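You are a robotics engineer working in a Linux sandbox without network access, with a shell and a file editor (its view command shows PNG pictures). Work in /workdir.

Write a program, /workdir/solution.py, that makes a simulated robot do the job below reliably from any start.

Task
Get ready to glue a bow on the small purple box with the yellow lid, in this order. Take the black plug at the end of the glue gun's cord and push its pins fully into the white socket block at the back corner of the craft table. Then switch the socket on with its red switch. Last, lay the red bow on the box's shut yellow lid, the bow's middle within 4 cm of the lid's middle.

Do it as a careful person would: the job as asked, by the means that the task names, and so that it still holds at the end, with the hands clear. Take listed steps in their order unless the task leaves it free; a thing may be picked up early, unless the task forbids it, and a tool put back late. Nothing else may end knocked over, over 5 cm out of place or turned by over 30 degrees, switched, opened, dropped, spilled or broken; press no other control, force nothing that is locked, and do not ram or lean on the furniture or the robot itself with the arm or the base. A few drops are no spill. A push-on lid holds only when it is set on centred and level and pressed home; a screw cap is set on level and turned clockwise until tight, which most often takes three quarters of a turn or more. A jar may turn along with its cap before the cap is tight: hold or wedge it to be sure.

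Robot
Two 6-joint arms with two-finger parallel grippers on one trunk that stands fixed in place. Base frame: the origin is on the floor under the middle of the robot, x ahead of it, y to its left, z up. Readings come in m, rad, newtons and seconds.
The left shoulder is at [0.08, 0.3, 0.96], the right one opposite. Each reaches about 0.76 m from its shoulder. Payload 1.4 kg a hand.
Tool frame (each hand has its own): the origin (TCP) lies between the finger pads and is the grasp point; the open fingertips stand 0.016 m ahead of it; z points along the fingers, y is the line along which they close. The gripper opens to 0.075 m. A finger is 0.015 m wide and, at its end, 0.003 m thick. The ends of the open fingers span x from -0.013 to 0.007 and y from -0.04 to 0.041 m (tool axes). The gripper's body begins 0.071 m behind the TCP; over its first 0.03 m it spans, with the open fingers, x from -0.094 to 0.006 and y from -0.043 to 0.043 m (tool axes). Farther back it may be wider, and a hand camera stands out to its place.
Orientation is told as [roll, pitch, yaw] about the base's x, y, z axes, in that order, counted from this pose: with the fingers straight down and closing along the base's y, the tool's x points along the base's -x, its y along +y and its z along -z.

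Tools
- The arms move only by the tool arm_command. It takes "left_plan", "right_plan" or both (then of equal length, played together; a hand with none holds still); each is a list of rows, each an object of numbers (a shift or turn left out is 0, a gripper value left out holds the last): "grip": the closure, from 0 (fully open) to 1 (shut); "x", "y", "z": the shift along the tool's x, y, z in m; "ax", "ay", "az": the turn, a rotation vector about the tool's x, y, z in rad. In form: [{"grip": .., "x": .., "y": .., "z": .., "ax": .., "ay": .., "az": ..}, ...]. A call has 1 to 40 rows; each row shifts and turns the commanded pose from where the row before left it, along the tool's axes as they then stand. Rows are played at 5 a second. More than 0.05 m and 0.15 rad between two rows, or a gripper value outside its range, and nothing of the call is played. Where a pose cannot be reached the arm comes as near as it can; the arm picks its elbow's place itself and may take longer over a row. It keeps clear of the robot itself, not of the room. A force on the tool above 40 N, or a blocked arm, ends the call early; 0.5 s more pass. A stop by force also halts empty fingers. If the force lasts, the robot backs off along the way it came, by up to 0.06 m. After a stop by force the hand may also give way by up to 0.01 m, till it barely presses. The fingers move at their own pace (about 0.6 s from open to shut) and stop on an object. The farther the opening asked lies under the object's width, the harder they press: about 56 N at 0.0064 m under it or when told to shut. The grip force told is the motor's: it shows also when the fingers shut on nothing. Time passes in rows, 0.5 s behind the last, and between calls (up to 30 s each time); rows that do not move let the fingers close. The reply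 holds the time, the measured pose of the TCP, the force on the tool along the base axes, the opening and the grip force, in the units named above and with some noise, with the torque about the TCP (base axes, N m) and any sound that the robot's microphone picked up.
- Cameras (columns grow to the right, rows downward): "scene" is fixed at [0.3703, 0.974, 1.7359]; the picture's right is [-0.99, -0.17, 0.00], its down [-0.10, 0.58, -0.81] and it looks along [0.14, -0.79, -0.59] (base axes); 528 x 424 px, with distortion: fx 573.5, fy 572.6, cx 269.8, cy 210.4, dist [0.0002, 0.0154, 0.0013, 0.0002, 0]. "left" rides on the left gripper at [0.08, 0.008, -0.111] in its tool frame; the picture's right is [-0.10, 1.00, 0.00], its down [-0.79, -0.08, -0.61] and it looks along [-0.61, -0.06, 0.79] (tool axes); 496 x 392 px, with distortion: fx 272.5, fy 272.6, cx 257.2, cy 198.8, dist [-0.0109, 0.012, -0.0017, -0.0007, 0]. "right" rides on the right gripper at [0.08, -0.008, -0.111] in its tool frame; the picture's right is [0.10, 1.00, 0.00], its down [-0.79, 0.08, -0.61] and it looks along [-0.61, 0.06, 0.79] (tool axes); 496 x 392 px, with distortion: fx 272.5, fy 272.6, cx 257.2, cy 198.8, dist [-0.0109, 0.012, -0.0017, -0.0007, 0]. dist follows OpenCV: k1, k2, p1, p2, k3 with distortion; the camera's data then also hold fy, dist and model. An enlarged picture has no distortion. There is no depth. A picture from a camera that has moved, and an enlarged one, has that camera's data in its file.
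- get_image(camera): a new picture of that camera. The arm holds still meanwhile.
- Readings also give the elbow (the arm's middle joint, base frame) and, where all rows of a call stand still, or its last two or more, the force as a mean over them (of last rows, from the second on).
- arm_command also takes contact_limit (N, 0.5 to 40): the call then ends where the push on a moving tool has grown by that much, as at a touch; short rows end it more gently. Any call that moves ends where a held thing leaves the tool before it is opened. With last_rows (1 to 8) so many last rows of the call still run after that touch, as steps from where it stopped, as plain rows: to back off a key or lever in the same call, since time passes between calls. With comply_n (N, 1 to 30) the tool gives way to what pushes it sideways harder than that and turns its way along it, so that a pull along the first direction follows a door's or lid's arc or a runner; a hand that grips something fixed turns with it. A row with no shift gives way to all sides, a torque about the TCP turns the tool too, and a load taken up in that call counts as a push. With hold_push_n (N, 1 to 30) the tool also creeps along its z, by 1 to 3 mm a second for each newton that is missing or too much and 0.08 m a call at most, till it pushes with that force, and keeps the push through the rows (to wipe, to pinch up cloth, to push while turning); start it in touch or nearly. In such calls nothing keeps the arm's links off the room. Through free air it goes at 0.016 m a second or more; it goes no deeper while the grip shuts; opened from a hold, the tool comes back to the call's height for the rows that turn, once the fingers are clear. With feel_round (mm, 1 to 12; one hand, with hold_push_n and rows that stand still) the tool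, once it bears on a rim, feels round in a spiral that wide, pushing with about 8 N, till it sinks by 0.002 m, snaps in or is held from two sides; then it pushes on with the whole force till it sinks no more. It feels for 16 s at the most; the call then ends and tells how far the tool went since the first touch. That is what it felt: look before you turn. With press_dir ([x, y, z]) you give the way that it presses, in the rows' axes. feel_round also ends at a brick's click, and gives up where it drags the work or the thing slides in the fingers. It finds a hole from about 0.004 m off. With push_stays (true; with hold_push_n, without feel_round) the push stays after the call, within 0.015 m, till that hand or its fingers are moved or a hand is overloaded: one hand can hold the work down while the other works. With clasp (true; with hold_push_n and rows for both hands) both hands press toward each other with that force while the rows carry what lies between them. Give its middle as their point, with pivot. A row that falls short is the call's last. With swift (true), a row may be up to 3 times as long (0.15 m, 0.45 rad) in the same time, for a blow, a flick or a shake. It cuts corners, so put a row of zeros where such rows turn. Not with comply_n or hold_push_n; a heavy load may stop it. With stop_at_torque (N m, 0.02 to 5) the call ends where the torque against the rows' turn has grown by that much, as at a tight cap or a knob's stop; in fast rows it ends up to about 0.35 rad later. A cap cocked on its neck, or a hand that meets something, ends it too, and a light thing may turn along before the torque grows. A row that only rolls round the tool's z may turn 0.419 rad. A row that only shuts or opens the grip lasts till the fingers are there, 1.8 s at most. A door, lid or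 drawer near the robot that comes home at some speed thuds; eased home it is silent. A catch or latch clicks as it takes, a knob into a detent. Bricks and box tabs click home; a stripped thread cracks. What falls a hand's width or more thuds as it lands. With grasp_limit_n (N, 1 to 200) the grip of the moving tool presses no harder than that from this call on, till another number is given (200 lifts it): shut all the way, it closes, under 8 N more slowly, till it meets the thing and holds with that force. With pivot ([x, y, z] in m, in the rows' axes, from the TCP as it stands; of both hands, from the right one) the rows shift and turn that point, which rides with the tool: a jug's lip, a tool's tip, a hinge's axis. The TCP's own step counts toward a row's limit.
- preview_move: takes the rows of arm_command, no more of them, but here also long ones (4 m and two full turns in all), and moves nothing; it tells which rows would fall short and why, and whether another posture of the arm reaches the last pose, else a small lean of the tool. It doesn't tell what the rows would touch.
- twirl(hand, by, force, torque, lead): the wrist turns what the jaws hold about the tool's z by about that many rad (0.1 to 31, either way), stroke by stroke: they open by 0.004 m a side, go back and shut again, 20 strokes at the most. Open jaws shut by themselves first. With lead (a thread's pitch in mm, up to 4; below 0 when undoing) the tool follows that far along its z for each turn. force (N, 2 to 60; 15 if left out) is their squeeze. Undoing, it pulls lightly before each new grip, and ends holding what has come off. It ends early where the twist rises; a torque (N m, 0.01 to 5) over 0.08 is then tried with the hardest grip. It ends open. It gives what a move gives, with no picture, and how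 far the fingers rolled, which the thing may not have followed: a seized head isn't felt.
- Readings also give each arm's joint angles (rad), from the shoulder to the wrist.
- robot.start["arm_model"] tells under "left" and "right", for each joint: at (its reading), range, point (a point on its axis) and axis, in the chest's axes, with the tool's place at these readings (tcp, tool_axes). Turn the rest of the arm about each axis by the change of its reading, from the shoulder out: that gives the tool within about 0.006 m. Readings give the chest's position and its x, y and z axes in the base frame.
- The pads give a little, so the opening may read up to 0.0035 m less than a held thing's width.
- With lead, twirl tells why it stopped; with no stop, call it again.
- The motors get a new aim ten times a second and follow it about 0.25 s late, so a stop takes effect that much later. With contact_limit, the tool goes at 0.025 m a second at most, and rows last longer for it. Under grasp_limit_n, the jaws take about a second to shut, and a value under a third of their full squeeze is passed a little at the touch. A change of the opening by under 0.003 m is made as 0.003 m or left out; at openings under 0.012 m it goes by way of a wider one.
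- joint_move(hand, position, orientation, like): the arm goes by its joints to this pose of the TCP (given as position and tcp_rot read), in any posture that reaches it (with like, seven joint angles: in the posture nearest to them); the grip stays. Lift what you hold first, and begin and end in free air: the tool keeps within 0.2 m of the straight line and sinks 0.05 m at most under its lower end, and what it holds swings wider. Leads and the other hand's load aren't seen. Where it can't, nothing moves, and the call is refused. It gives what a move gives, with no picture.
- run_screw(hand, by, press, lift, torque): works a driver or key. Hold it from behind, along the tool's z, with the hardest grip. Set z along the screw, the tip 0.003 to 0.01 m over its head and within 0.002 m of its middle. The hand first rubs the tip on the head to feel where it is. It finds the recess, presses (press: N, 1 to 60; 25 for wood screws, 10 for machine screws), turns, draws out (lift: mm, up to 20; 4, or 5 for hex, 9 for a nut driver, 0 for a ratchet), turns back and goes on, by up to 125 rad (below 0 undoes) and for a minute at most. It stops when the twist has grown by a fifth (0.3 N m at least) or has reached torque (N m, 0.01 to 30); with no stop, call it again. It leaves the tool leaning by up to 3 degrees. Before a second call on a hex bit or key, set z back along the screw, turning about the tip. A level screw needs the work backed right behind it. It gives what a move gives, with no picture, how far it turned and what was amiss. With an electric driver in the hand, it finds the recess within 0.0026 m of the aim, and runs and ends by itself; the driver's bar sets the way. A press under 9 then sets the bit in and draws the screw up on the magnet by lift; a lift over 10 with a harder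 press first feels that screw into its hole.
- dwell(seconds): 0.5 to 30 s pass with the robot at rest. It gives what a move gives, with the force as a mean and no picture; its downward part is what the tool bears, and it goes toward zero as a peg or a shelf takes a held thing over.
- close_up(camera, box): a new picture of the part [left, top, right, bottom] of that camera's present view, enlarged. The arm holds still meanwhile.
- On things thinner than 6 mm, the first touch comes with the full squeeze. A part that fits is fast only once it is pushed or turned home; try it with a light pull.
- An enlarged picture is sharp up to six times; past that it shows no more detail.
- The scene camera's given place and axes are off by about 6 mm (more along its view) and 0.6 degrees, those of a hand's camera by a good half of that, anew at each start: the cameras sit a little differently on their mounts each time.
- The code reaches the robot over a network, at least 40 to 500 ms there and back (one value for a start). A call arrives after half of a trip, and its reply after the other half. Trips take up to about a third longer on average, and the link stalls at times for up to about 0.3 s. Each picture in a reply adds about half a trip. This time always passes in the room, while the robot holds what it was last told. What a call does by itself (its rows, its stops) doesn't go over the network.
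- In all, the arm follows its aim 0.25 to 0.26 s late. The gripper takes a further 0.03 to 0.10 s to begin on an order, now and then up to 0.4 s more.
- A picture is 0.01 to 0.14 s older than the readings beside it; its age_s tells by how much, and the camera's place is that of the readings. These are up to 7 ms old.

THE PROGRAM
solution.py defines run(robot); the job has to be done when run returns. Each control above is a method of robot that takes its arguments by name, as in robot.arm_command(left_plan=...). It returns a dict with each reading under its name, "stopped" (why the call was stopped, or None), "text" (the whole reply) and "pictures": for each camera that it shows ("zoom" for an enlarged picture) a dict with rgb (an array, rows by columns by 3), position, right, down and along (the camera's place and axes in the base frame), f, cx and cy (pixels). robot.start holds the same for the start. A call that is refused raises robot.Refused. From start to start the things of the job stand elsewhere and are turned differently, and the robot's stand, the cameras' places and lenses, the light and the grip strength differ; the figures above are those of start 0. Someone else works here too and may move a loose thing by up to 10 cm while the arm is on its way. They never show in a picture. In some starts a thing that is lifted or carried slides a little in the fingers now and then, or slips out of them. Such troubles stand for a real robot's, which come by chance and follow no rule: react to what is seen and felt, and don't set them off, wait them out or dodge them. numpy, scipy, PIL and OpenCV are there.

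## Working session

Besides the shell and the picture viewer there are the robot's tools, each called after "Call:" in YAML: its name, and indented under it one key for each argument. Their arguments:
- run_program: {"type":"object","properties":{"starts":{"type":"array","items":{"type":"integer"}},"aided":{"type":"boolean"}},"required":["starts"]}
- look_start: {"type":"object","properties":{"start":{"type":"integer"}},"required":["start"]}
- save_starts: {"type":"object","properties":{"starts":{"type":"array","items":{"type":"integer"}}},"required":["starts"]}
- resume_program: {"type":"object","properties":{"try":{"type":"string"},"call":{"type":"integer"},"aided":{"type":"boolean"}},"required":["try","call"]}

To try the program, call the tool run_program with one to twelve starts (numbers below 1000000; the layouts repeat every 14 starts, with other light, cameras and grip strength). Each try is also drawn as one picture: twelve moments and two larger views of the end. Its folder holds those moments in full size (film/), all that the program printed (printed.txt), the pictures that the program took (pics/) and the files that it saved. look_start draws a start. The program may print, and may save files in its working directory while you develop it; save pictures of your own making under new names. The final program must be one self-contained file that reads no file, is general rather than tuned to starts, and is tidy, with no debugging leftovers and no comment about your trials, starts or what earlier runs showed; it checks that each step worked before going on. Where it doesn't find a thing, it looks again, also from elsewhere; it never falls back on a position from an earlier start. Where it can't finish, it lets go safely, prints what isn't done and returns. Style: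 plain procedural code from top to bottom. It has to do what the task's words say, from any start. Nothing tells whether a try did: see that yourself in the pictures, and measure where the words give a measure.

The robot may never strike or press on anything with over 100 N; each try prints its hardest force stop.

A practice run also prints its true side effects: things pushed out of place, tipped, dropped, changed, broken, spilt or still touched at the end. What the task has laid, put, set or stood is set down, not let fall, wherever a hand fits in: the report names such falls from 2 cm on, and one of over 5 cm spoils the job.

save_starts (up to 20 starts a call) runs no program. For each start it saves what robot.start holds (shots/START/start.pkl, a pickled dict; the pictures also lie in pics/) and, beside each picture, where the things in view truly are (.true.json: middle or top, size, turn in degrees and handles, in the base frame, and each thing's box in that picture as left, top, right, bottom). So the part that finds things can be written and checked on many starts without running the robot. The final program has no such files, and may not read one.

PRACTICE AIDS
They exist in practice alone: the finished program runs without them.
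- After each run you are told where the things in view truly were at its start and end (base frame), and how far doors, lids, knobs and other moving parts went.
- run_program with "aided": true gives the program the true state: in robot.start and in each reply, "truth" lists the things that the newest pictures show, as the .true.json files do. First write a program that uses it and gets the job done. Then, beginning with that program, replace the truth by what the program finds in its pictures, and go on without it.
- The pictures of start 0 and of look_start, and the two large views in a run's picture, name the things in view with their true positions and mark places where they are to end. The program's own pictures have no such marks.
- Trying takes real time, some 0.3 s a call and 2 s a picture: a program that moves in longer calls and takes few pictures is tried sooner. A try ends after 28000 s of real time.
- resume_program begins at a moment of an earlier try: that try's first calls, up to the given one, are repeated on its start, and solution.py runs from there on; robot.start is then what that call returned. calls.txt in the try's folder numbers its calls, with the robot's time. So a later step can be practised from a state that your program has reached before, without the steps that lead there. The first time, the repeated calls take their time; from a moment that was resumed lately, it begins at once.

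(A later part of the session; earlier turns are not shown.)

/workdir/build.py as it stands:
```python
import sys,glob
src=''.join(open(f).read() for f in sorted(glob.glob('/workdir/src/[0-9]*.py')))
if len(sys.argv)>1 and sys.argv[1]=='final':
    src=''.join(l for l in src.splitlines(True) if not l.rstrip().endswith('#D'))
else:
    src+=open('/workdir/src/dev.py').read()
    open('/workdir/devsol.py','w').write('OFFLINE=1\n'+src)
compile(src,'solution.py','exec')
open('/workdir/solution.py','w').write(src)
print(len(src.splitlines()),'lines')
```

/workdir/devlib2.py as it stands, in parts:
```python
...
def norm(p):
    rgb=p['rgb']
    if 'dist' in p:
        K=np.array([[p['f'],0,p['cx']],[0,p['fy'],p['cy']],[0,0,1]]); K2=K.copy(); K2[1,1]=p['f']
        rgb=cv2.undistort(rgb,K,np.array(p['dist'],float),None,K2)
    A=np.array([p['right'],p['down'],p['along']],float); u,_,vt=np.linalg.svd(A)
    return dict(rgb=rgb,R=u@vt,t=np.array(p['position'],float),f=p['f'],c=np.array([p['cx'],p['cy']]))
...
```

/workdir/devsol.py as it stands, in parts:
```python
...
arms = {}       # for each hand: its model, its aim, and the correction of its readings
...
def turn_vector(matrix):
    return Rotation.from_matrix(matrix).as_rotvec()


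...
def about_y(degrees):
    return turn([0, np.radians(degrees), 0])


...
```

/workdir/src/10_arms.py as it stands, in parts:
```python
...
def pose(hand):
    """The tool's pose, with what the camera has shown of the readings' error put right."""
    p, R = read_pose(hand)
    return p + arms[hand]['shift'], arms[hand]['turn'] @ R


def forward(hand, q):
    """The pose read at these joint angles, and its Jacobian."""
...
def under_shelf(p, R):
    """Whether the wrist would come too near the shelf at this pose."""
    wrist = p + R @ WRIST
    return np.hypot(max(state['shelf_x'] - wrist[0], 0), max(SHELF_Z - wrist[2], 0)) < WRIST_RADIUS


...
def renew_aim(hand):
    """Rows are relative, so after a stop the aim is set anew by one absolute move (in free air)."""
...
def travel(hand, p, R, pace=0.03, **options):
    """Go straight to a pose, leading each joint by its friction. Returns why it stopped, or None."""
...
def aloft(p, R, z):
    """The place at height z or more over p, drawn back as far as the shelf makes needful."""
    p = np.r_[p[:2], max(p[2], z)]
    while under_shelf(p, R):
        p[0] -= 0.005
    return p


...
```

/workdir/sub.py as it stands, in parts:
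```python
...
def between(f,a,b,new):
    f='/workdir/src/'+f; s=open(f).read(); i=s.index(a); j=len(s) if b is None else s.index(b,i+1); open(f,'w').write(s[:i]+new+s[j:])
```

```bash
cd /workdir && cat src/50_plugin.py src/60_switch.py
```

```text
# ---------------------------------------------------------------- plugging in

GRASP_AT = np.array([-0.005, 0, 0.008])     # the TCP in the plug's axes: the fingertips stay above its underside


def find_plug():
    """Find the plug, and measure it from close above with the left hand."""
    spots = [(0.46, 0.08, CHEST_Z), (0.56, 0.05, CHEST_Z), (0.4, -0.02, CHEST_Z), (0.48, 0.3, CHEST_Z)]
    for swing in (0, 20, -20, 0):
        near = search('left', spots, recognise_plug, 'the plug')[0]
        cross_over('left', *look_pose('left', near, 0.21, swing=swing), 0.97)
        plug = see_plug(close_view('left', near, 0.065), near) or recognise_plug(whole_view('left'))
        if plug is not None:
            return plug
    raise GiveUp('the plug could not be measured')


def over_socket(socket, lean, height):
    """The tool's pose with the plug, held at this lean, upright at a height over the holes."""
    return socket['at'] + height * UP - PIN_TIPS + socket['axes'] @ GRASP_AT, socket['axes'] @ leaning(0, lean)


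def choose_grasp(plug, socket):
    """The plug's axes, turned so that x points away from the hand, and the lean of the fingers."""
    options = []
    for lean in range(36, 54, 3):
        if room('left', *over_socket(socket, lean, 0.03)) > 0.45:
            for axes, liking in ((plug[1], 0.15), (plug[1] @ about_z(180), 0)):
                margin = room('left', plug[0] + axes @ GRASP_AT, axes @ leaning(0, lean))
                if margin > 0.05:
                    options.append((min(margin, 0.4) + liking - 0.02 * lean, axes, lean))
    if not options:
        raise GiveUp('no grasp of the plug can be reached')
    return max(options, key=lambda option: option[0])[1:]


def grasp_plug(plug, lean):
    """Bring the open fingers round the plug under the camera's eye and shut them. Returns the plug in tool axes."""
    def grasp_pose(back):
        R = plug[1] @ leaning(0, lean)
        return plug[0] + plug[1] @ GRASP_AT + back * unit(UP - R[:, 2]), R

    grip('left', FULL_OPENING)
    p, R = grasp_pose(0.07)
    cross_over('left', p, R, p[2] + 0.03)
    back, reach = 0.07, 0.02
    for _ in range(9):
        view = close_view('left', plug[0], 0.03 + reach)
        plug, share = fit_plug(view, plug, reach, [0.04, 0.04, 0.06])
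        p, R = grasp_pose(0)
        error = plug[1].T @ (p - pose('left')[0])
        trace('grasp', back, share, error * 1000, np.degrees(turn_vector(R @ pose('left')[1].T)), plug[0], truth('glue gun plug'))  #D
        if share < 0.45:
            return None
        if np.all(np.abs(error) < [0.003, 0.002, 0.002]):
            break
        if back:
            back, reach = max(back - 0.035, 0), 0.01
            travel('left', *grasp_pose(back), pace=0.012)
        else:
            nudge('left', 0.8 * plug[1] @ error)
    p, R = tool_of(view)
    take_hold('left')
    trace('gap', state['left_finger_gap'], state['left_finger_force'])  #D
    return (R.T @ (plug[0] - p) * [1, 0, 1], leaning(0, lean).T) if holds_plug() else None


def holds_plug():
    return 0.031 < state['left_finger_gap'] < 0.039


def held_plug(view, held, reach, pitches=(0,)):
    """Measure the plug between the fingers. Returns it in tool axes, or None."""
    p, R = tool_of(view)
    square = about_y(np.degrees(np.arctan2(held[1][0, 2], held[1][2, 2]))) @ np.diag([1.0, np.sign(held[1][1, 1]), 1])
    (centre, axes), share = fit_plug(view, (p + R @ held[0], R @ square), reach, [0.012, 0.08, 0.012], pitches)
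    trace('held', share, R.T @ (centre - p) * 1000, np.degrees(turn_vector(square.T @ R.T @ axes)), np.degrees(np.arctan2(held[1][0, 2], held[1][2, 2])))  #D
    return (R.T @ (centre - p), R.T @ axes) if share > 0.4 else None


def plug_over_socket(socket, held, reach=0.003, pitches=(0,)):
    """One look at the held plug and the socket. Returns the plug in tool axes, and its pin tips from the holes."""
    p, R = pose('left')
    centre = p + R @ held[0]
    view = close_view('left', (centre + socket['at']) / 2, 0.028 + 0.4 * (centre[2] - FACE_Z))
    better = fit_socket(view, socket, np.zeros(6), 0.015)
    if better is not None:
        correct_readings(view, better)
        view = better
    held = held_plug(view, held, reach, pitches) or held
    p, R = tool_of(view)
    tips = socket['axes'].T @ (p + R @ (held[0] + held[1] @ PIN_TIPS) - socket['at'])
    trace('tips', tips * 1000, np.degrees(turn_vector(R @ held[1] @ socket['axes'].T)), 'true', true_tips(), 'lag', (arms['left']['aim'] - joints('left')) * 1000)  #D
    return held, tips


def upright_pose(socket, held, tips):
    R = socket['axes'] @ held[1].T
    return socket['at'] + socket['axes'] @ tips - R @ (held[0] + held[1] @ PIN_TIPS), R


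def carry_plug(socket, lean):
    """Bring the held plug over the socket, coming in from the front. Returns whether it got there."""
    p, R = over_socket(socket, lean, 0.06)
    stopped = rise('left', 0.92) or travel('left', p + socket['axes'] @ [-0.13, -0.05, 0.045], R)
    arms['left'].update({key: value.copy() for key, value in socket['correction'].items()})
    return not (stopped or travel('left', p, R)) and holds_plug()


def lower_pins(socket, held, aim):
    """From just above, set the pins down at aim (from the holes) and work them in. Returns whether they went in."""
    held, tips = plug_over_socket(socket, held, 0.008, (-12, -6, 0, 6, 12))
    steps_on_face = 0
    for _ in range(25):
        error = aim - tips[:2]
        swing = 0.5 * turn_vector(socket['axes'] @ (pose('left')[1] @ held[1]).T)
        if tips[2] > 0.002:
            ready = abs(error[0]) < 0.002 and abs(error[1]) < 0.0008
            step = [0.6 * error[0], 0.6 * error[1], -0.005 if tips[2] > 0.011 else -0.003 * (ready or tips[2] > 0.007)]
        else:
            step, swing = [-tips[0] * (0.3 if tips[0] < 0 else 1), 0.6 * error[1], -0.0025], 0 * swing
            steps_on_face += 1
        if nudge('left', socket['axes'] @ step, swing) or not holds_plug():
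            return False
        held, tips = plug_over_socket(socket, held)
        if tips[2] < -0.003 and np.linalg.norm(tips[:2]) < 0.004:
            press('left', 16)
            held, tips = plug_over_socket(socket, held)
            if tips[2] < -0.006 and np.linalg.norm(tips[:2]) < 0.004:
                return True
        if steps_on_face > 7 or steps_on_face and np.linalg.norm(tips[:2]) > 0.009:
            return False
    return False


def enter_holes(socket, held):
    """Bring the pins into the holes. Returns whether they went in.

    They are set down a little short of the holes, since the hand slides forward as it bears down.
    """
    for aim in np.array([(-1.5, 0), (-3, 0), (-1.5, 0), (-2, 1), (-2, -1), (-5, 0), (0, 0), (-2, 0)]) / 1000:
        held, tips = plug_over_socket(socket, held, 0.008, (-12, -6, 0, 6, 12))
        if tips[2] < 0.01:
            p, R = pose('left')
            travel('left', p + (0.015 - tips[2]) * UP, R, pace=0.01)
        if travel('left', *upright_pose(socket, held, np.r_[aim, 0.022]), pace=0.01) or not holds_plug():
            return False
        if lower_pins(socket, held, aim):
            return True
    return False


def snapped():
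    return any('snap' in sound for sound in heard)


def pointing(socket):
    """Tool axes for work at the socket, with the fingers as steep as can be reached there."""
    leans = [lean for lean in range(33, 54, 3) if room('left', *over_socket(socket, lean, 0.03)) > 0.4]
    return socket['axes'] @ leaning(0, min(leans, default=54))


def poke(socket, point, newtons):
    """Press on a point with the shut fingertips."""
    R = pointing(socket)
    p = point - R @ FINGERTIP
    grip('left', 0)
    travel('left', p + 0.035 * UP, R, pace=0.015)
    travel('left', p + 0.014 * UP, R, pace=0.007)
    sounds = len(heard)
    if touch_down('left', p, 0.018) and len(heard) == sounds:
        trace('poke', (pose('left')[0] - p) * 1000)  #D
        press('left', newtons)
    travel('left', pose('left')[0] + 0.03 * UP, R, pace=0.015)
    renew_aim('left')


def plug_stands_out(socket):
    """How far the plug stands out of the socket, seen from close by; None if its pins are not in the holes."""
    travel('left', socket['at'] + 0.08 * UP - 0.005 * socket['axes'][:, 0], pointing(socket), pace=0.015)
    view = close_view('left', socket['at'] + 0.015 * UP, 0.05)
    better = fit_socket(view, socket, np.zeros(6), 0.015)
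    if better is not None:
        correct_readings(view, better)
        view = better
    (centre, axes), share = fit_plug(view, (socket['at'] + 0.018 * UP, socket['axes']), 0.012, [0.02, 0.05, 0.02])
    sight = centre - view['t']
    offset = view['t'] + sight * ((socket['at'] - view['t'])[:2] @ sight[:2]) / (sight[:2] @ sight[:2]) - socket['at']
    trace('in socket', share, offset * 1000, (centre - socket['at']) * 1000, truth('glue gun plug'))  #D
    if share < 0.5 or np.linalg.norm(offset[:2]) > 0.003 or np.linalg.norm((centre - socket['at'])[:2]) > 0.01:
        return None
    return offset[2] - PLUG_HALF[2] if offset[2] < 0.028 else None


def seat_plug(socket):
    """See that the plug is home, pressing on its top while it isn't. False if it doesn't stand in the holes."""
    for newtons in (36, 39, 42, 46, None):
        gap = plug_stands_out(socket)
        if gap is None:
            return False
        if gap < (0.003 if snapped() else 0.001):
            return True
        if newtons is not None:
            poke(socket, socket['at'] + (gap + 2 * PLUG_HALF[2]) * UP - 0.002 * socket['axes'][:, 0], newtons)
    raise GiveUp('the plug does not go home')


def plug_in(socket):
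    for _ in range(5):
        heard.clear()
        plug = find_plug()
        axes, lean = choose_grasp(plug, socket)
        trace('choice', heading(axes[:, 0]), lean)  #D
        held = grasp_plug((plug[0], axes), lean)
        if held is not None and carry_plug(socket, lean) and enter_holes(socket, held):
            for newtons in (35, 38):
                if holds_plug() and not snapped():
                    press('left', newtons)
                    trace('pressed', newtons, snapped())  #D
        elif held is not None:
            put_back('left')
        at_socket = np.linalg.norm(pose('left')[0] - socket['at']) < 0.07
        let_go('left')
        if at_socket and seat_plug(socket):
            return
    raise GiveUp('the plug got away too often')


# ---------------------------------------------------------------- the switch

def see_rocker(socket):
    """Look at the rocker. Returns where its middle lies, and whether it is on.

    Its far end is raised when it is off, so its picture then reaches farther over the socket's face.
    """
    rocker, axes = socket['at'] + socket['axes'] @ ROCKER_AT, socket['axes']
    travel('left', rocker + 0.075 * UP, pointing(socket), pace=0.015)
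    view = close_view('left', rocker, 0.045)
    found = [b['points'] for b in blobs(view, colour_mask(view, 'red'), FACE_Z, around(rocker, 0.05), 0.0005)
             if b['area'] > 2e-5]
    if not found:
        return rocker, False
    (near, right, _), (far, left, _) = np.percentile((np.vstack(found) - rocker) @ axes, [0.5, 99.5], axis=0)
    eye = (view['t'] - rocker) @ axes
    raised = eye[2] * (far - near - ROCKER_LENGTH) / (far - eye[0])
    trace('rocker', np.array([near, far, right, left]) * 1000, 'raised', raised * 1000, truth('socket switch'))  #D
    ahead = np.clip(near + ROCKER_LENGTH / 2, -0.007, 0.007)
    return rocker + axes @ [ahead, (left + right) / 2, 0], raised < 0.0025


def switch_on(socket):
    heard.clear()
    rocker, _ = see_rocker(socket)
    for attempt, (ahead, newtons) in enumerate(((0.014, 8), (0.018, 12), (0.011, 14), (0.021, 14), (0.014, 20))):
        poke(socket, rocker + socket['axes'] @ [ahead, 0, 0.006], newtons)
        rocker, on = see_rocker(socket)
        if on and (attempt > 1 or any('click' in sound for sound in heard)):
            return
    raise GiveUp('the switch does not go over')
```

```bash
cd /workdir && cat src/70_bow.py src/90_run.py src/dev.py
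```

```text
# ---------------------------------------------------------------- the lid and the bow
# Each is a dict: 'at' is its middle, 'heading' that of its long side.

HAND_BALLS = np.array([[0.08, 0, -0.111, 0.03], [-0.045, 0, -0.14, 0.04], [-0.07, 0, -0.21, 0.06],
                       [-0.07, 0.025, -0.086, 0.03], [-0.07, -0.025, -0.086, 0.03],
                       [-0.03, 0.055, -0.07, 0.025], [-0.03, -0.055, -0.07, 0.025],
                       [-0.01, 0.035, -0.02, 0.015], [-0.01, -0.035, -0.02, 0.015]])    # tool axes, and radius
BOW_OPENING = 0.048


def see_lid(view):
    """The lid: the place where its rectangle best covers what is yellow at its height. None if it doesn't show."""
    cell = 0.004
    x, y = np.meshgrid(np.arange(0.1, 0.95, cell), np.arange(-0.8, 0.2, cell), indexing='ij')
    grid = np.stack([x, y, np.full_like(x, LID_Z)], -1)
    pixels = project(view, grid)
    yellow, black = (sample(colour_mask(view, name).astype(np.float32), pixels) for name in ('yellow', 'black'))
    plan = np.float32(np.where(yellow > 0.5, 1, -1.0 * (black < 0.5)) * in_picture(view, pixels))
    offsets = np.stack(np.meshgrid(*[np.arange(-36, 37) * cell] * 2, indexing='ij'), -1)
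    best = (0, None)
    for yaw in range(0, 180, 3):
        outside = (np.abs(offsets @ about_z(yaw)[:2, :2]) - LID_HALF).max(-1)
        shape = np.float32(np.where(outside < 0, 1, -1.0 * (outside < 0.016)))
        score = cv2.filter2D(plan, -1, shape, borderType=cv2.BORDER_CONSTANT)
        score *= cv2.filter2D(np.float32(yellow), -1, np.float32(outside < 0)) > 0.3 * (outside < 0).sum()
        if score.max() > best[0]:
            best = score.max(), dict(at=grid.reshape(-1, 3)[score.argmax()], heading=yaw)
    trace('see_lid', best[0] * cell ** 2 / (4 * LID_HALF.prod()), best[1], truth('keepsake box'))  #D
    return best[1] if best[0] * cell ** 2 > 0.45 * 4 * LID_HALF.prod() else None


def fit_lid(view, lid):
    """The view with its camera moved so that the lid's edges fall on their pictures; None if too few do."""
    axes, x = about_z(lid['heading']), np.zeros(6)
    outward = np.repeat([[1.0, 0, 0], [-1, 0, 0], [0, 1, 0], [0, -1, 0]], 20, 0)
    along = np.cross(UP, outward)
    points = lid['at'] + ((outward + along * np.tile(np.linspace(-0.85, 0.85, 20), 4)[:, None]) * np.r_[LID_HALF, 0]) @ axes.T
    outward, along = outward @ axes.T, along @ axes.T
    points -= np.outer(((view['t'] - points) * outward).sum(1) > 0, LID_THICKNESS * UP)
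    yellow, black = (colour_mask(view, name).astype(np.float32) for name in ('yellow', 'black'))
    for reach in (0.025, 0.01, 0.004):
        steps = np.linspace(-reach, reach, 81)[:, None]
        pixels = project(moved(view, x), points[:, None] + steps * outward[:, None])
        inside = sample(yellow, pixels)
        index = np.cumsum(inside - 0.5, 1).argmax(1)
        seen, beyond = (pixels[np.arange(80), np.clip(index + k, 0, 80)] for k in (0, 8))
        good = (index > 3) & (index < 77) & in_picture(view, beyond) & (sample(black, beyond) < 0.5)
        if good.sum() < 25:
            return None

        def misfit(x):
            edge = project(moved(view, x), points)
            line = unit(project(moved(view, x), points + 0.01 * along) - edge)
            return ((edge - seen)[:, 0] * line[:, 1] - (edge - seen)[:, 1] * line[:, 0])[good]

        x = robust_fit(misfit, x, [0.05] * 3 + [0.02] * 3, max(1, 300 * reach))
    fitting = (np.abs(misfit(x)) < 2).sum()
    trace('fit_lid', fitting, good.reshape(4, 20).sum(1), np.degrees(x[:3]), x[3:] * 1000)  #D
    return moved(view, x) if fitting >= 30 else None


def sight_lid():
    """Measure the lid with the right hand and correct its readings by it. Returns the lid and the view, or None."""
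    view = whole_view('right')
    lid = see_lid(view)
    better = None if lid is None else fit_lid(view, lid)
    if better is None:
        return None
    correct_readings(view, better)
    drift = arms['right']['shift'] * [1, 1, 0]
    lid['at'], better['t'] = lid['at'] - drift, better['t'] - drift
    arms['right']['shift'] -= drift
    trace('lid', lid, np.degrees(turn_vector(arms['right']['turn'])), arms['right']['shift'] * 1000)  #D
    return lid, better


def find_lid():
    spots = [(0.48, -0.43, LID_Z), (0.5, -0.28, LID_Z), (0.4, -0.52, LID_Z)]
    for distance, swing in ((0.3, 0), (0.33, 15), (0.28, -15)):
        near = search('right', spots, see_lid, 'the box')['at']
        cross_over('right', *look_pose('right', near, distance, swing), 1.03)
        sighted = sight_lid()
        if sighted is not None:
            return sighted
    raise GiveUp('the lid could not be measured')


def from_box(points, lid):
    """How far points lie from the box under this lid, its knob taken in."""
    offsets = (points - lid['at']) @ about_z(lid['heading'])
    offsets[..., :2] = np.abs(offsets[..., :2])
    return np.linalg.norm(np.maximum(offsets - np.r_[LID_HALF, 0], 0), axis=-1)


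def see_bow(view, near, radius):
    """The bow, known by its two red loops, on the level of a point that it lies near. None if it doesn't show."""
    found = blobs(view, colour_mask(view, 'red'), near[2], around(near, radius), 0.001, join=0.016)
    for b in found: trace('  red', b['at'], b['length'], b['width'], b['area'] * 1e4, b['heading'])  #D
    found = [b for b in found if 0.045 < b['length'] < 0.095 and 0.012 < b['width'] < 0.5 * b['length']]
    trace('see_bow', len(found), truth('bow'))  #D
    return min(found, key=lambda b: np.linalg.norm(b['at'] - near), default=None)


def recognise_bow(view):
    for blob in blobs(view, colour_mask(view, 'red'), BOW_Z, (0.2, 0.8, -0.62, 0.25), join=0.016):
        if 2e-4 < blob['area'] < 2e-3:
            bow = see_bow(close_view(view['camera'], blob['at'], 0.07), blob['at'], 0.07)
            if bow is not None:
                return bow
    return None


def find_bow():
    """Find the bow on the chest, and measure it from close above with the right hand."""
    spots = [(0.5, -0.22, CHEST_Z), (0.6, -0.2, CHEST_Z), (0.42, -0.1, CHEST_Z), (0.55, -0.35, CHEST_Z)]
    for swing in (0, 20, -20):
        near = search('right', spots, recognise_bow, 'the red bow')['at']
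        cross_over('right', *look_pose('right', near, 0.3, swing), 1.01)
        bow = see_bow(close_view('right', near, 0.08), near, 0.08) or recognise_bow(whole_view('right'))
        if bow is not None:
            return bow
    raise GiveUp('the red bow could not be measured')


def over_lid(lid, lean):
    """Tool axes for laying the bow on the lid, not pointing at its knob, and the lean that comes nearest to this one."""
    straight = heading(lid['at'] - arms['right']['points'][0])
    off = (lid['heading'] - straight + 90) % 180 - 90
    azimuth = straight + np.sign(off) * max(abs(off) - 45, 0)
    while lean < 55 and room('right', lid['at'] + 0.05 * UP, leaning(azimuth, lean)) < 0.2:
        lean += 3
    return leaning(azimuth, lean), lean


def choose_bow_grasp(bow, lid):
    """How far the fingers' azimuth is turned from the bow's heading, and their lean."""
    least, options = over_lid(lid, 10)[1], []
    for skew in (0, 10, -10, 20, -20, 30, -30, 40, -40):
        for side in (0, 180):
            for lean in range(5, 50, 5):
                R = leaning(bow['heading'] + side + skew, lean)
                p = bow['at'] - BOW_HEIGHT * UP - R @ FINGERTIP
                clearance = (from_box(p + HAND_BALLS[:, :3] @ R.T, lid) - HAND_BALLS[:, 3]).min()
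                margin = room('right', p + 0.01 * UP, R) if clearance > 0 else -1
                if margin > 0.05:
                    cost = (skew / 25) ** 2 + max(lean - 15, 0) / 15 + max(least - lean, 0) / 35
                    options.append((cost - 6 * min(margin, 0.3) - 150 * min(clearance, 0.018), side + skew, lean))
    if not options:
        raise GiveUp('no grasp of the bow can be reached')
    return min(options)[1:]


def grasp_bow(bow, lid):
    """Set the open fingertips down on both sides of the bow's knot and shut them. Returns their lean, or None."""
    skew, lean = choose_bow_grasp(bow, lid)
    R, at = leaning(bow['heading'] + skew, lean), bow['at']
    trace('bow grasp', heading(R[:, 1]) - 90, skew % 180, lean)  #D

    def tool_at(height):
        return at + (height - BOW_HEIGHT) * UP - R @ FINGERTIP

    grip('right', BOW_OPENING)
    if cross_over('right', tool_at(0.07), R, 1.01):
        return None
    for height in (0.035, 0.014, 0.014, 0.014, None):
        bow = see_bow(close_view('right', at, 0.06), at, 0.06)
        if bow is None or np.linalg.norm(bow['at'] - at) > 0.04:
            return None
        at = bow['at']
        error = tool_at(0) - pose('right')[0]
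        trace('bow error', error * 1000)  #D
        if height is None or np.linalg.norm(error) < 0.007:
            break
        if rise('right', tool_at(0.022)[2]) or travel('right', tool_at(height), R, pace=0.01):
            return None
        if height < 0.02:
            if not touch_down('right', tool_at(0), 0.02):
                return None
            p, axes = pose('right')
            trace('touched', p + axes @ FINGERTIP, at)  #D
            arms['right']['shift'][2] += at[2] - BOW_HEIGHT - (p + axes @ FINGERTIP)[2]
    take_hold('right', grasp_limit_n=20)
    trace('gap', state['right_finger_gap'], state['right_finger_force'])  #D
    return lean if holds('right') else None


def set_bow_down(lid, lean):
    """Carry the bow to the middle of the lid and set it down there. Returns whether it did."""
    close = False
    for _ in range(8):
        R, lean = over_lid(lid, lean)
        p = lid['at'] - R @ FINGERTIP
        cross_over('right', p + 0.04 * UP if close else p - 0.12 * R[:, 2], R, 1.0 if close else 1.02)
        if not holds('right'):
            return False
        sighted = sight_lid()
        expected, lid = lid, (sighted or find_lid())[0]
        still = sighted is not None and np.linalg.norm(lid['at'] - expected['at']) < 0.025
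        if close and still:
            p = lid['at'] - R @ FINGERTIP
            travel('right', p + 0.014 * UP, R, pace=0.01)
            return holds('right') and touch_down('right', p, 0.015) and holds('right')
        close = still
    return False


def lay_bow():
    """Lay the bow on the lid and check its place; a bow that got away or lies too far out is taken up again."""
    set_down = False
    for attempts_left in range(5, -1, -1):
        lid, view = find_lid()
        bow = see_bow(view, lid['at'] + BOW_HEIGHT * UP, 0.12)
        if bow is not None and from_box(bow['at'] - BOW_HEIGHT * UP, lid) > 0:
            bow = None
        trace('laid', bow and (bow['at'] - lid['at']) * 1000, set_down)  #D
        if set_down and bow is not None and np.linalg.norm((bow['at'] - lid['at'])[:2]) < 0.027:
            return
        if attempts_left:
            lean = grasp_bow(bow or find_bow(), lid)
            set_down = lean is not None and set_bow_down(lid, lean)
            if not set_down:
                put_back('right')
            let_go('right')
    raise GiveUp('the bow got away too often')


def run(robot):
    robot = Recorder(robot)  #D
    set_up(robot)
    to_do = ['push the plug into the socket', 'switch the socket on', 'lay the bow on the lid']
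    try:
        park('right')
        park('left')
        socket = find_socket()
        plug_in(socket)
        to_do.pop(0)
        switch_on(socket)
        to_do.pop(0)
        park('left')
        lay_bow()
        to_do.pop(0)
        park('right')
        print('All done.')
    except (GiveUp, robot.Refused) as reason:
        print(f"Not done: {'; '.join(to_do)} ({reason}).")
        whole_view('scene'); whole_view('left')  #D
        for hand in arms:
            put_back(hand)
            park(hand)
    finally:  #D
        robot.save()  #D




import pickle, sys
np.set_printoptions(precision=4, suppress=True, linewidth=200)
TRUTH = {}
STEPS = ('plug', 'bow')
LOG = []
VERBOSE = 'OFFLINE' in globals()
PROBES = []


class Recorder:
    def __init__(self, robot):
        self.robot, self.start, self.Refused, self.n = robot, robot.start, robot.Refused, 0
        self.note(robot.start)

    def note(self, reply):
        for t in reply.get('truth') or []:
            if t['name'] != 'bow' or t['centre'][1] < 0.3:
                TRUTH[t['name']] = dict(t, n=self.n)

    def __getattr__(self, name):
        def method(**kw):
            reply = getattr(self.robot, name)(**kw)
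            self.n += 1
            self.note(reply)
            extra = [l for l in reply['text'].split('\n') if not l.startswith(('left', 'right', 'chest', 'clock', 'stopped', 'stops so far', 'taken')) and 'times; it' not in l]
            if extra: trace('   text:', extra)
            return reply
        return method

    def save(self):
        pickle.dump(PROBES, open('probes.pkl', 'wb'))
        open('trace.txt', 'w').write('\n'.join(LOG) + '\n')


def truth(name):
    t = TRUTH.get(name)
    return None if t is None else ' '.join(str(t.get(k)) for k in ('centre', 'yaw', 'tilt', 'foot_top_z', 'now') if k in t) + ('' if t['n'] == state['robot'].n else ' (old)')


def true_tips():
    t, s = TRUTH.get('glue gun plug'), TRUTH.get('table socket')
    if t is None or s is None: return None
    d = (np.array(t['centre']) - s['centre']) * 1000
    return f"[{d[0]:.0f} {d[1]:.0f} {(t['centre'][2] - 0.0215 - 0.802) * 1000:.1f}] yaw {t['yaw']:.0f} tilt {t['tilt']}"


def trace(*a):
    def f(x):
        if isinstance(x, np.ndarray): return '[' + ' '.join(f'{v:.1f}' if np.abs(x).max() > 1.2 else f'{v:.3f}' for v in x.ravel()) + ']'
        return f'{x:.3f}' if isinstance(x, (float, np.floating)) else str(x)
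    line = ' '.join([f"#{getattr(state.get('robot'), 'n', 0)}", *map(f, a)])
    LOG.append(line)
    if VERBOSE: print(line)


def probed(fn):
    def wrapper(view, *a, **k):
        out = fn(view, *a, **k)
        PROBES.append(dict(fn=fn.__name__, n=state['robot'].n, view=dict(view, rgb=np.round(view['rgb']).astype(np.uint8)), a=pickle.loads(pickle.dumps(a)), k=k,
                           out=dict(out, rgb=None) if isinstance(out, dict) and 'rgb' in out else out, truth=dict(TRUTH), arms=pickle.loads(pickle.dumps(arms))))
        return out
    return wrapper


if 'OFFLINE' not in globals():
    for _name in ('fit_plug', 'fit_socket', 'see_plug', 'see_holes', 'see_lid', 'fit_lid', 'see_bow', 'rocker_is_on'):
        if _name in globals(): globals()[_name] = probed(globals()[_name])
```

```bash
cd /workdir && cat sub.py && PYTHONPATH=. python3 - <<'EOF'
from sub import *
between('src/10_arms.py', 'def send(hand', '    for first in range(0, len(rows), 40):', '''def rows_between(hand, start, end):
    """The rows that take the aim from one set of joint angles to another."""
    (p, R, _), (there, axes, _) = forward(hand, start), forward(hand, end)
    values = np.r_[R.T @ (there - p), turn_vector(R.T @ axes)]
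    if np.linalg.norm(values[:3]) < 0.046 and np.linalg.norm(values[3:]) < 0.135:
        return [dict(zip(('x', 'y', 'z', 'ax', 'ay', 'az'), values.tolist()))]
    middle = (start + end) / 2
    return rows_between(hand, start, middle) + rows_between(hand, middle, end)


def send(hand, aims, **options):
    """Play a list of joint aims, a row each or more. Returns why it stopped, or None."""
    arm = arms[hand]
    rows = [row for start, end in zip([arm['aim']] + aims, aims) for row in rows_between(hand, start, end)]
''')
between('src/10_arms.py', 'def aloft(', 'def take_hold', '''def aloft(p, R, z):
    """The pose at height z or more over this one, leaning as far as the shelf makes needful."""
    p = np.r_[p[:2], max(p[2], z)]
    for _ in range(30):
        if under_shelf(p, R):
            R = about_y(-2) @ R
    return p, R


def rise(hand, z):
    p, R = pose(hand)
    return travel(hand, *aloft(p, R, z)) if p[2] < z - 0.01 else None


def cross_over(hand, p, R, z):
    """Go to a pose by way of a height that is clear of the things between."""
    stopped = rise(hand, z) or travel(hand, *aloft(p, R, z))
    if not stopped:
        renew_aim(hand)
    return stopped or (travel(hand, p, R) if p[2] < z - 0.002 else None)


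''')
EOF
sed -n '/def rows_between/,/def renew_aim/p' src/10_arms.py; sed -n '/def aloft/,/def holds/p' src/10_arms.py; python3 build.py
```

```text
def sub(f,a,b):
    f='/workdir/src/'+f; s=open(f).read(); assert s.count(a)==1,(f,a,s.count(a)); open(f,'w').write(s.replace(a,b))
def between(f,a,b,new):
    f='/workdir/src/'+f; s=open(f).read(); i=s.index(a); j=len(s) if b is None else s.index(b,i+1); open(f,'w').write(s[:i]+new+s[j:])
def aloft(p, R, z):
    """The place at height z or more over p, drawn back as far as the shelf makes needful."""
    p = np.r_[p[:2], max(p[2], z)]
    while under_shelf(p, R):
        p[0] -= 0.005
    return p


def rise(hand, z):
    p, R = pose(hand)
    return travel(hand, aloft(p, R, z), R) if p[2] < z - 0.01 else None


def cross_over(hand, p, R, z):
    """Go to a pose by way of a height that is clear of the things between."""
    stopped = rise(hand, z) or travel(hand, aloft(p, R, z), R)
    if not stopped:
        renew_aim(hand)
    return stopped or (travel(hand, p, R) if p[2] < z - 0.002 else None)


def take_hold(hand, **options):
    """Shut the fingers on a thing, and note where it came from."""
    arms[hand]['origin'] = read_pose(hand)
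    grip(hand, 0, **options)


def holds(hand):
1293 linesTraceback (most recent call last):
  File "<stdin>", line 2, in <module>
  File "/workdir/sub.py", line 4, in between
    f='/workdir/src/'+f; s=open(f).read(); i=s.index(a); j=len(s) if b is None else s.index(b,i+1); open(f,'w').write(s[:i]+new+s[j:])
                           ~~~~^^^
FileNotFoundError: [Errno 2] No such file or directory: '/workdir/src/src/10_arms.py'
```

```bash
cd /workdir && PYTHONPATH=. python3 - <<'EOF'
from sub import *
between('10_arms.py', 'def send(hand', '    for first in range(0, len(rows), 40):', '''def rows_between(hand, start, end):
    """The rows that take the aim from one set of joint angles to another."""
    (p, R, _), (there, axes, _) = forward(hand, start), forward(hand, end)
    values = np.r_[R.T @ (there - p), turn_vector(R.T @ axes)]
    if np.linalg.norm(values[:3]) < 0.046 and np.linalg.norm(values[3:]) < 0.135:
        return [dict(zip(('x', 'y', 'z', 'ax', 'ay', 'az'), values.tolist()))]
    middle = (start + end) / 2
    return rows_between(hand, start, middle) + rows_between(hand, middle, end)


def send(hand, aims, **options):
    """Play a list of joint aims, a row each or more. Returns why it stopped, or None."""
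    arm = arms[hand]
    rows = [row for start, end in zip([arm['aim']] + aims, aims) for row in rows_between(hand, start, end)]
''')
between('10_arms.py', 'def aloft(', 'def take_hold', '''def aloft(p, R, z):
    """The pose at height z or more over this one, leaning as far as the shelf makes needful."""
    p = np.r_[p[:2], max(p[2], z)]
    for _ in range(30):
        if under_shelf(p, R):
            R = about_y(-2) @ R
    return p, R


def rise(hand, z):
    p, R = pose(hand)
    return travel(hand, *aloft(p, R, z)) if p[2] < z - 0.01 else None


def cross_over(hand, p, R, z):
    """Go to a pose by way of a height that is clear of the things between."""
    stopped = rise(hand, z) or travel(hand, *aloft(p, R, z))
    if not stopped:
        renew_aim(hand)
    return stopped or (travel(hand, p, R) if p[2] < z - 0.002 else None)


''')
EOF
python3 build.py; grep -n "aloft" solution.py
```

```text
1296 lines
271:def aloft(p, R, z):
282:    return travel(hand, *aloft(p, R, z)) if p[2] < z - 0.01 else None
287:    stopped = rise(hand, z) or travel(hand, *aloft(p, R, z))
```

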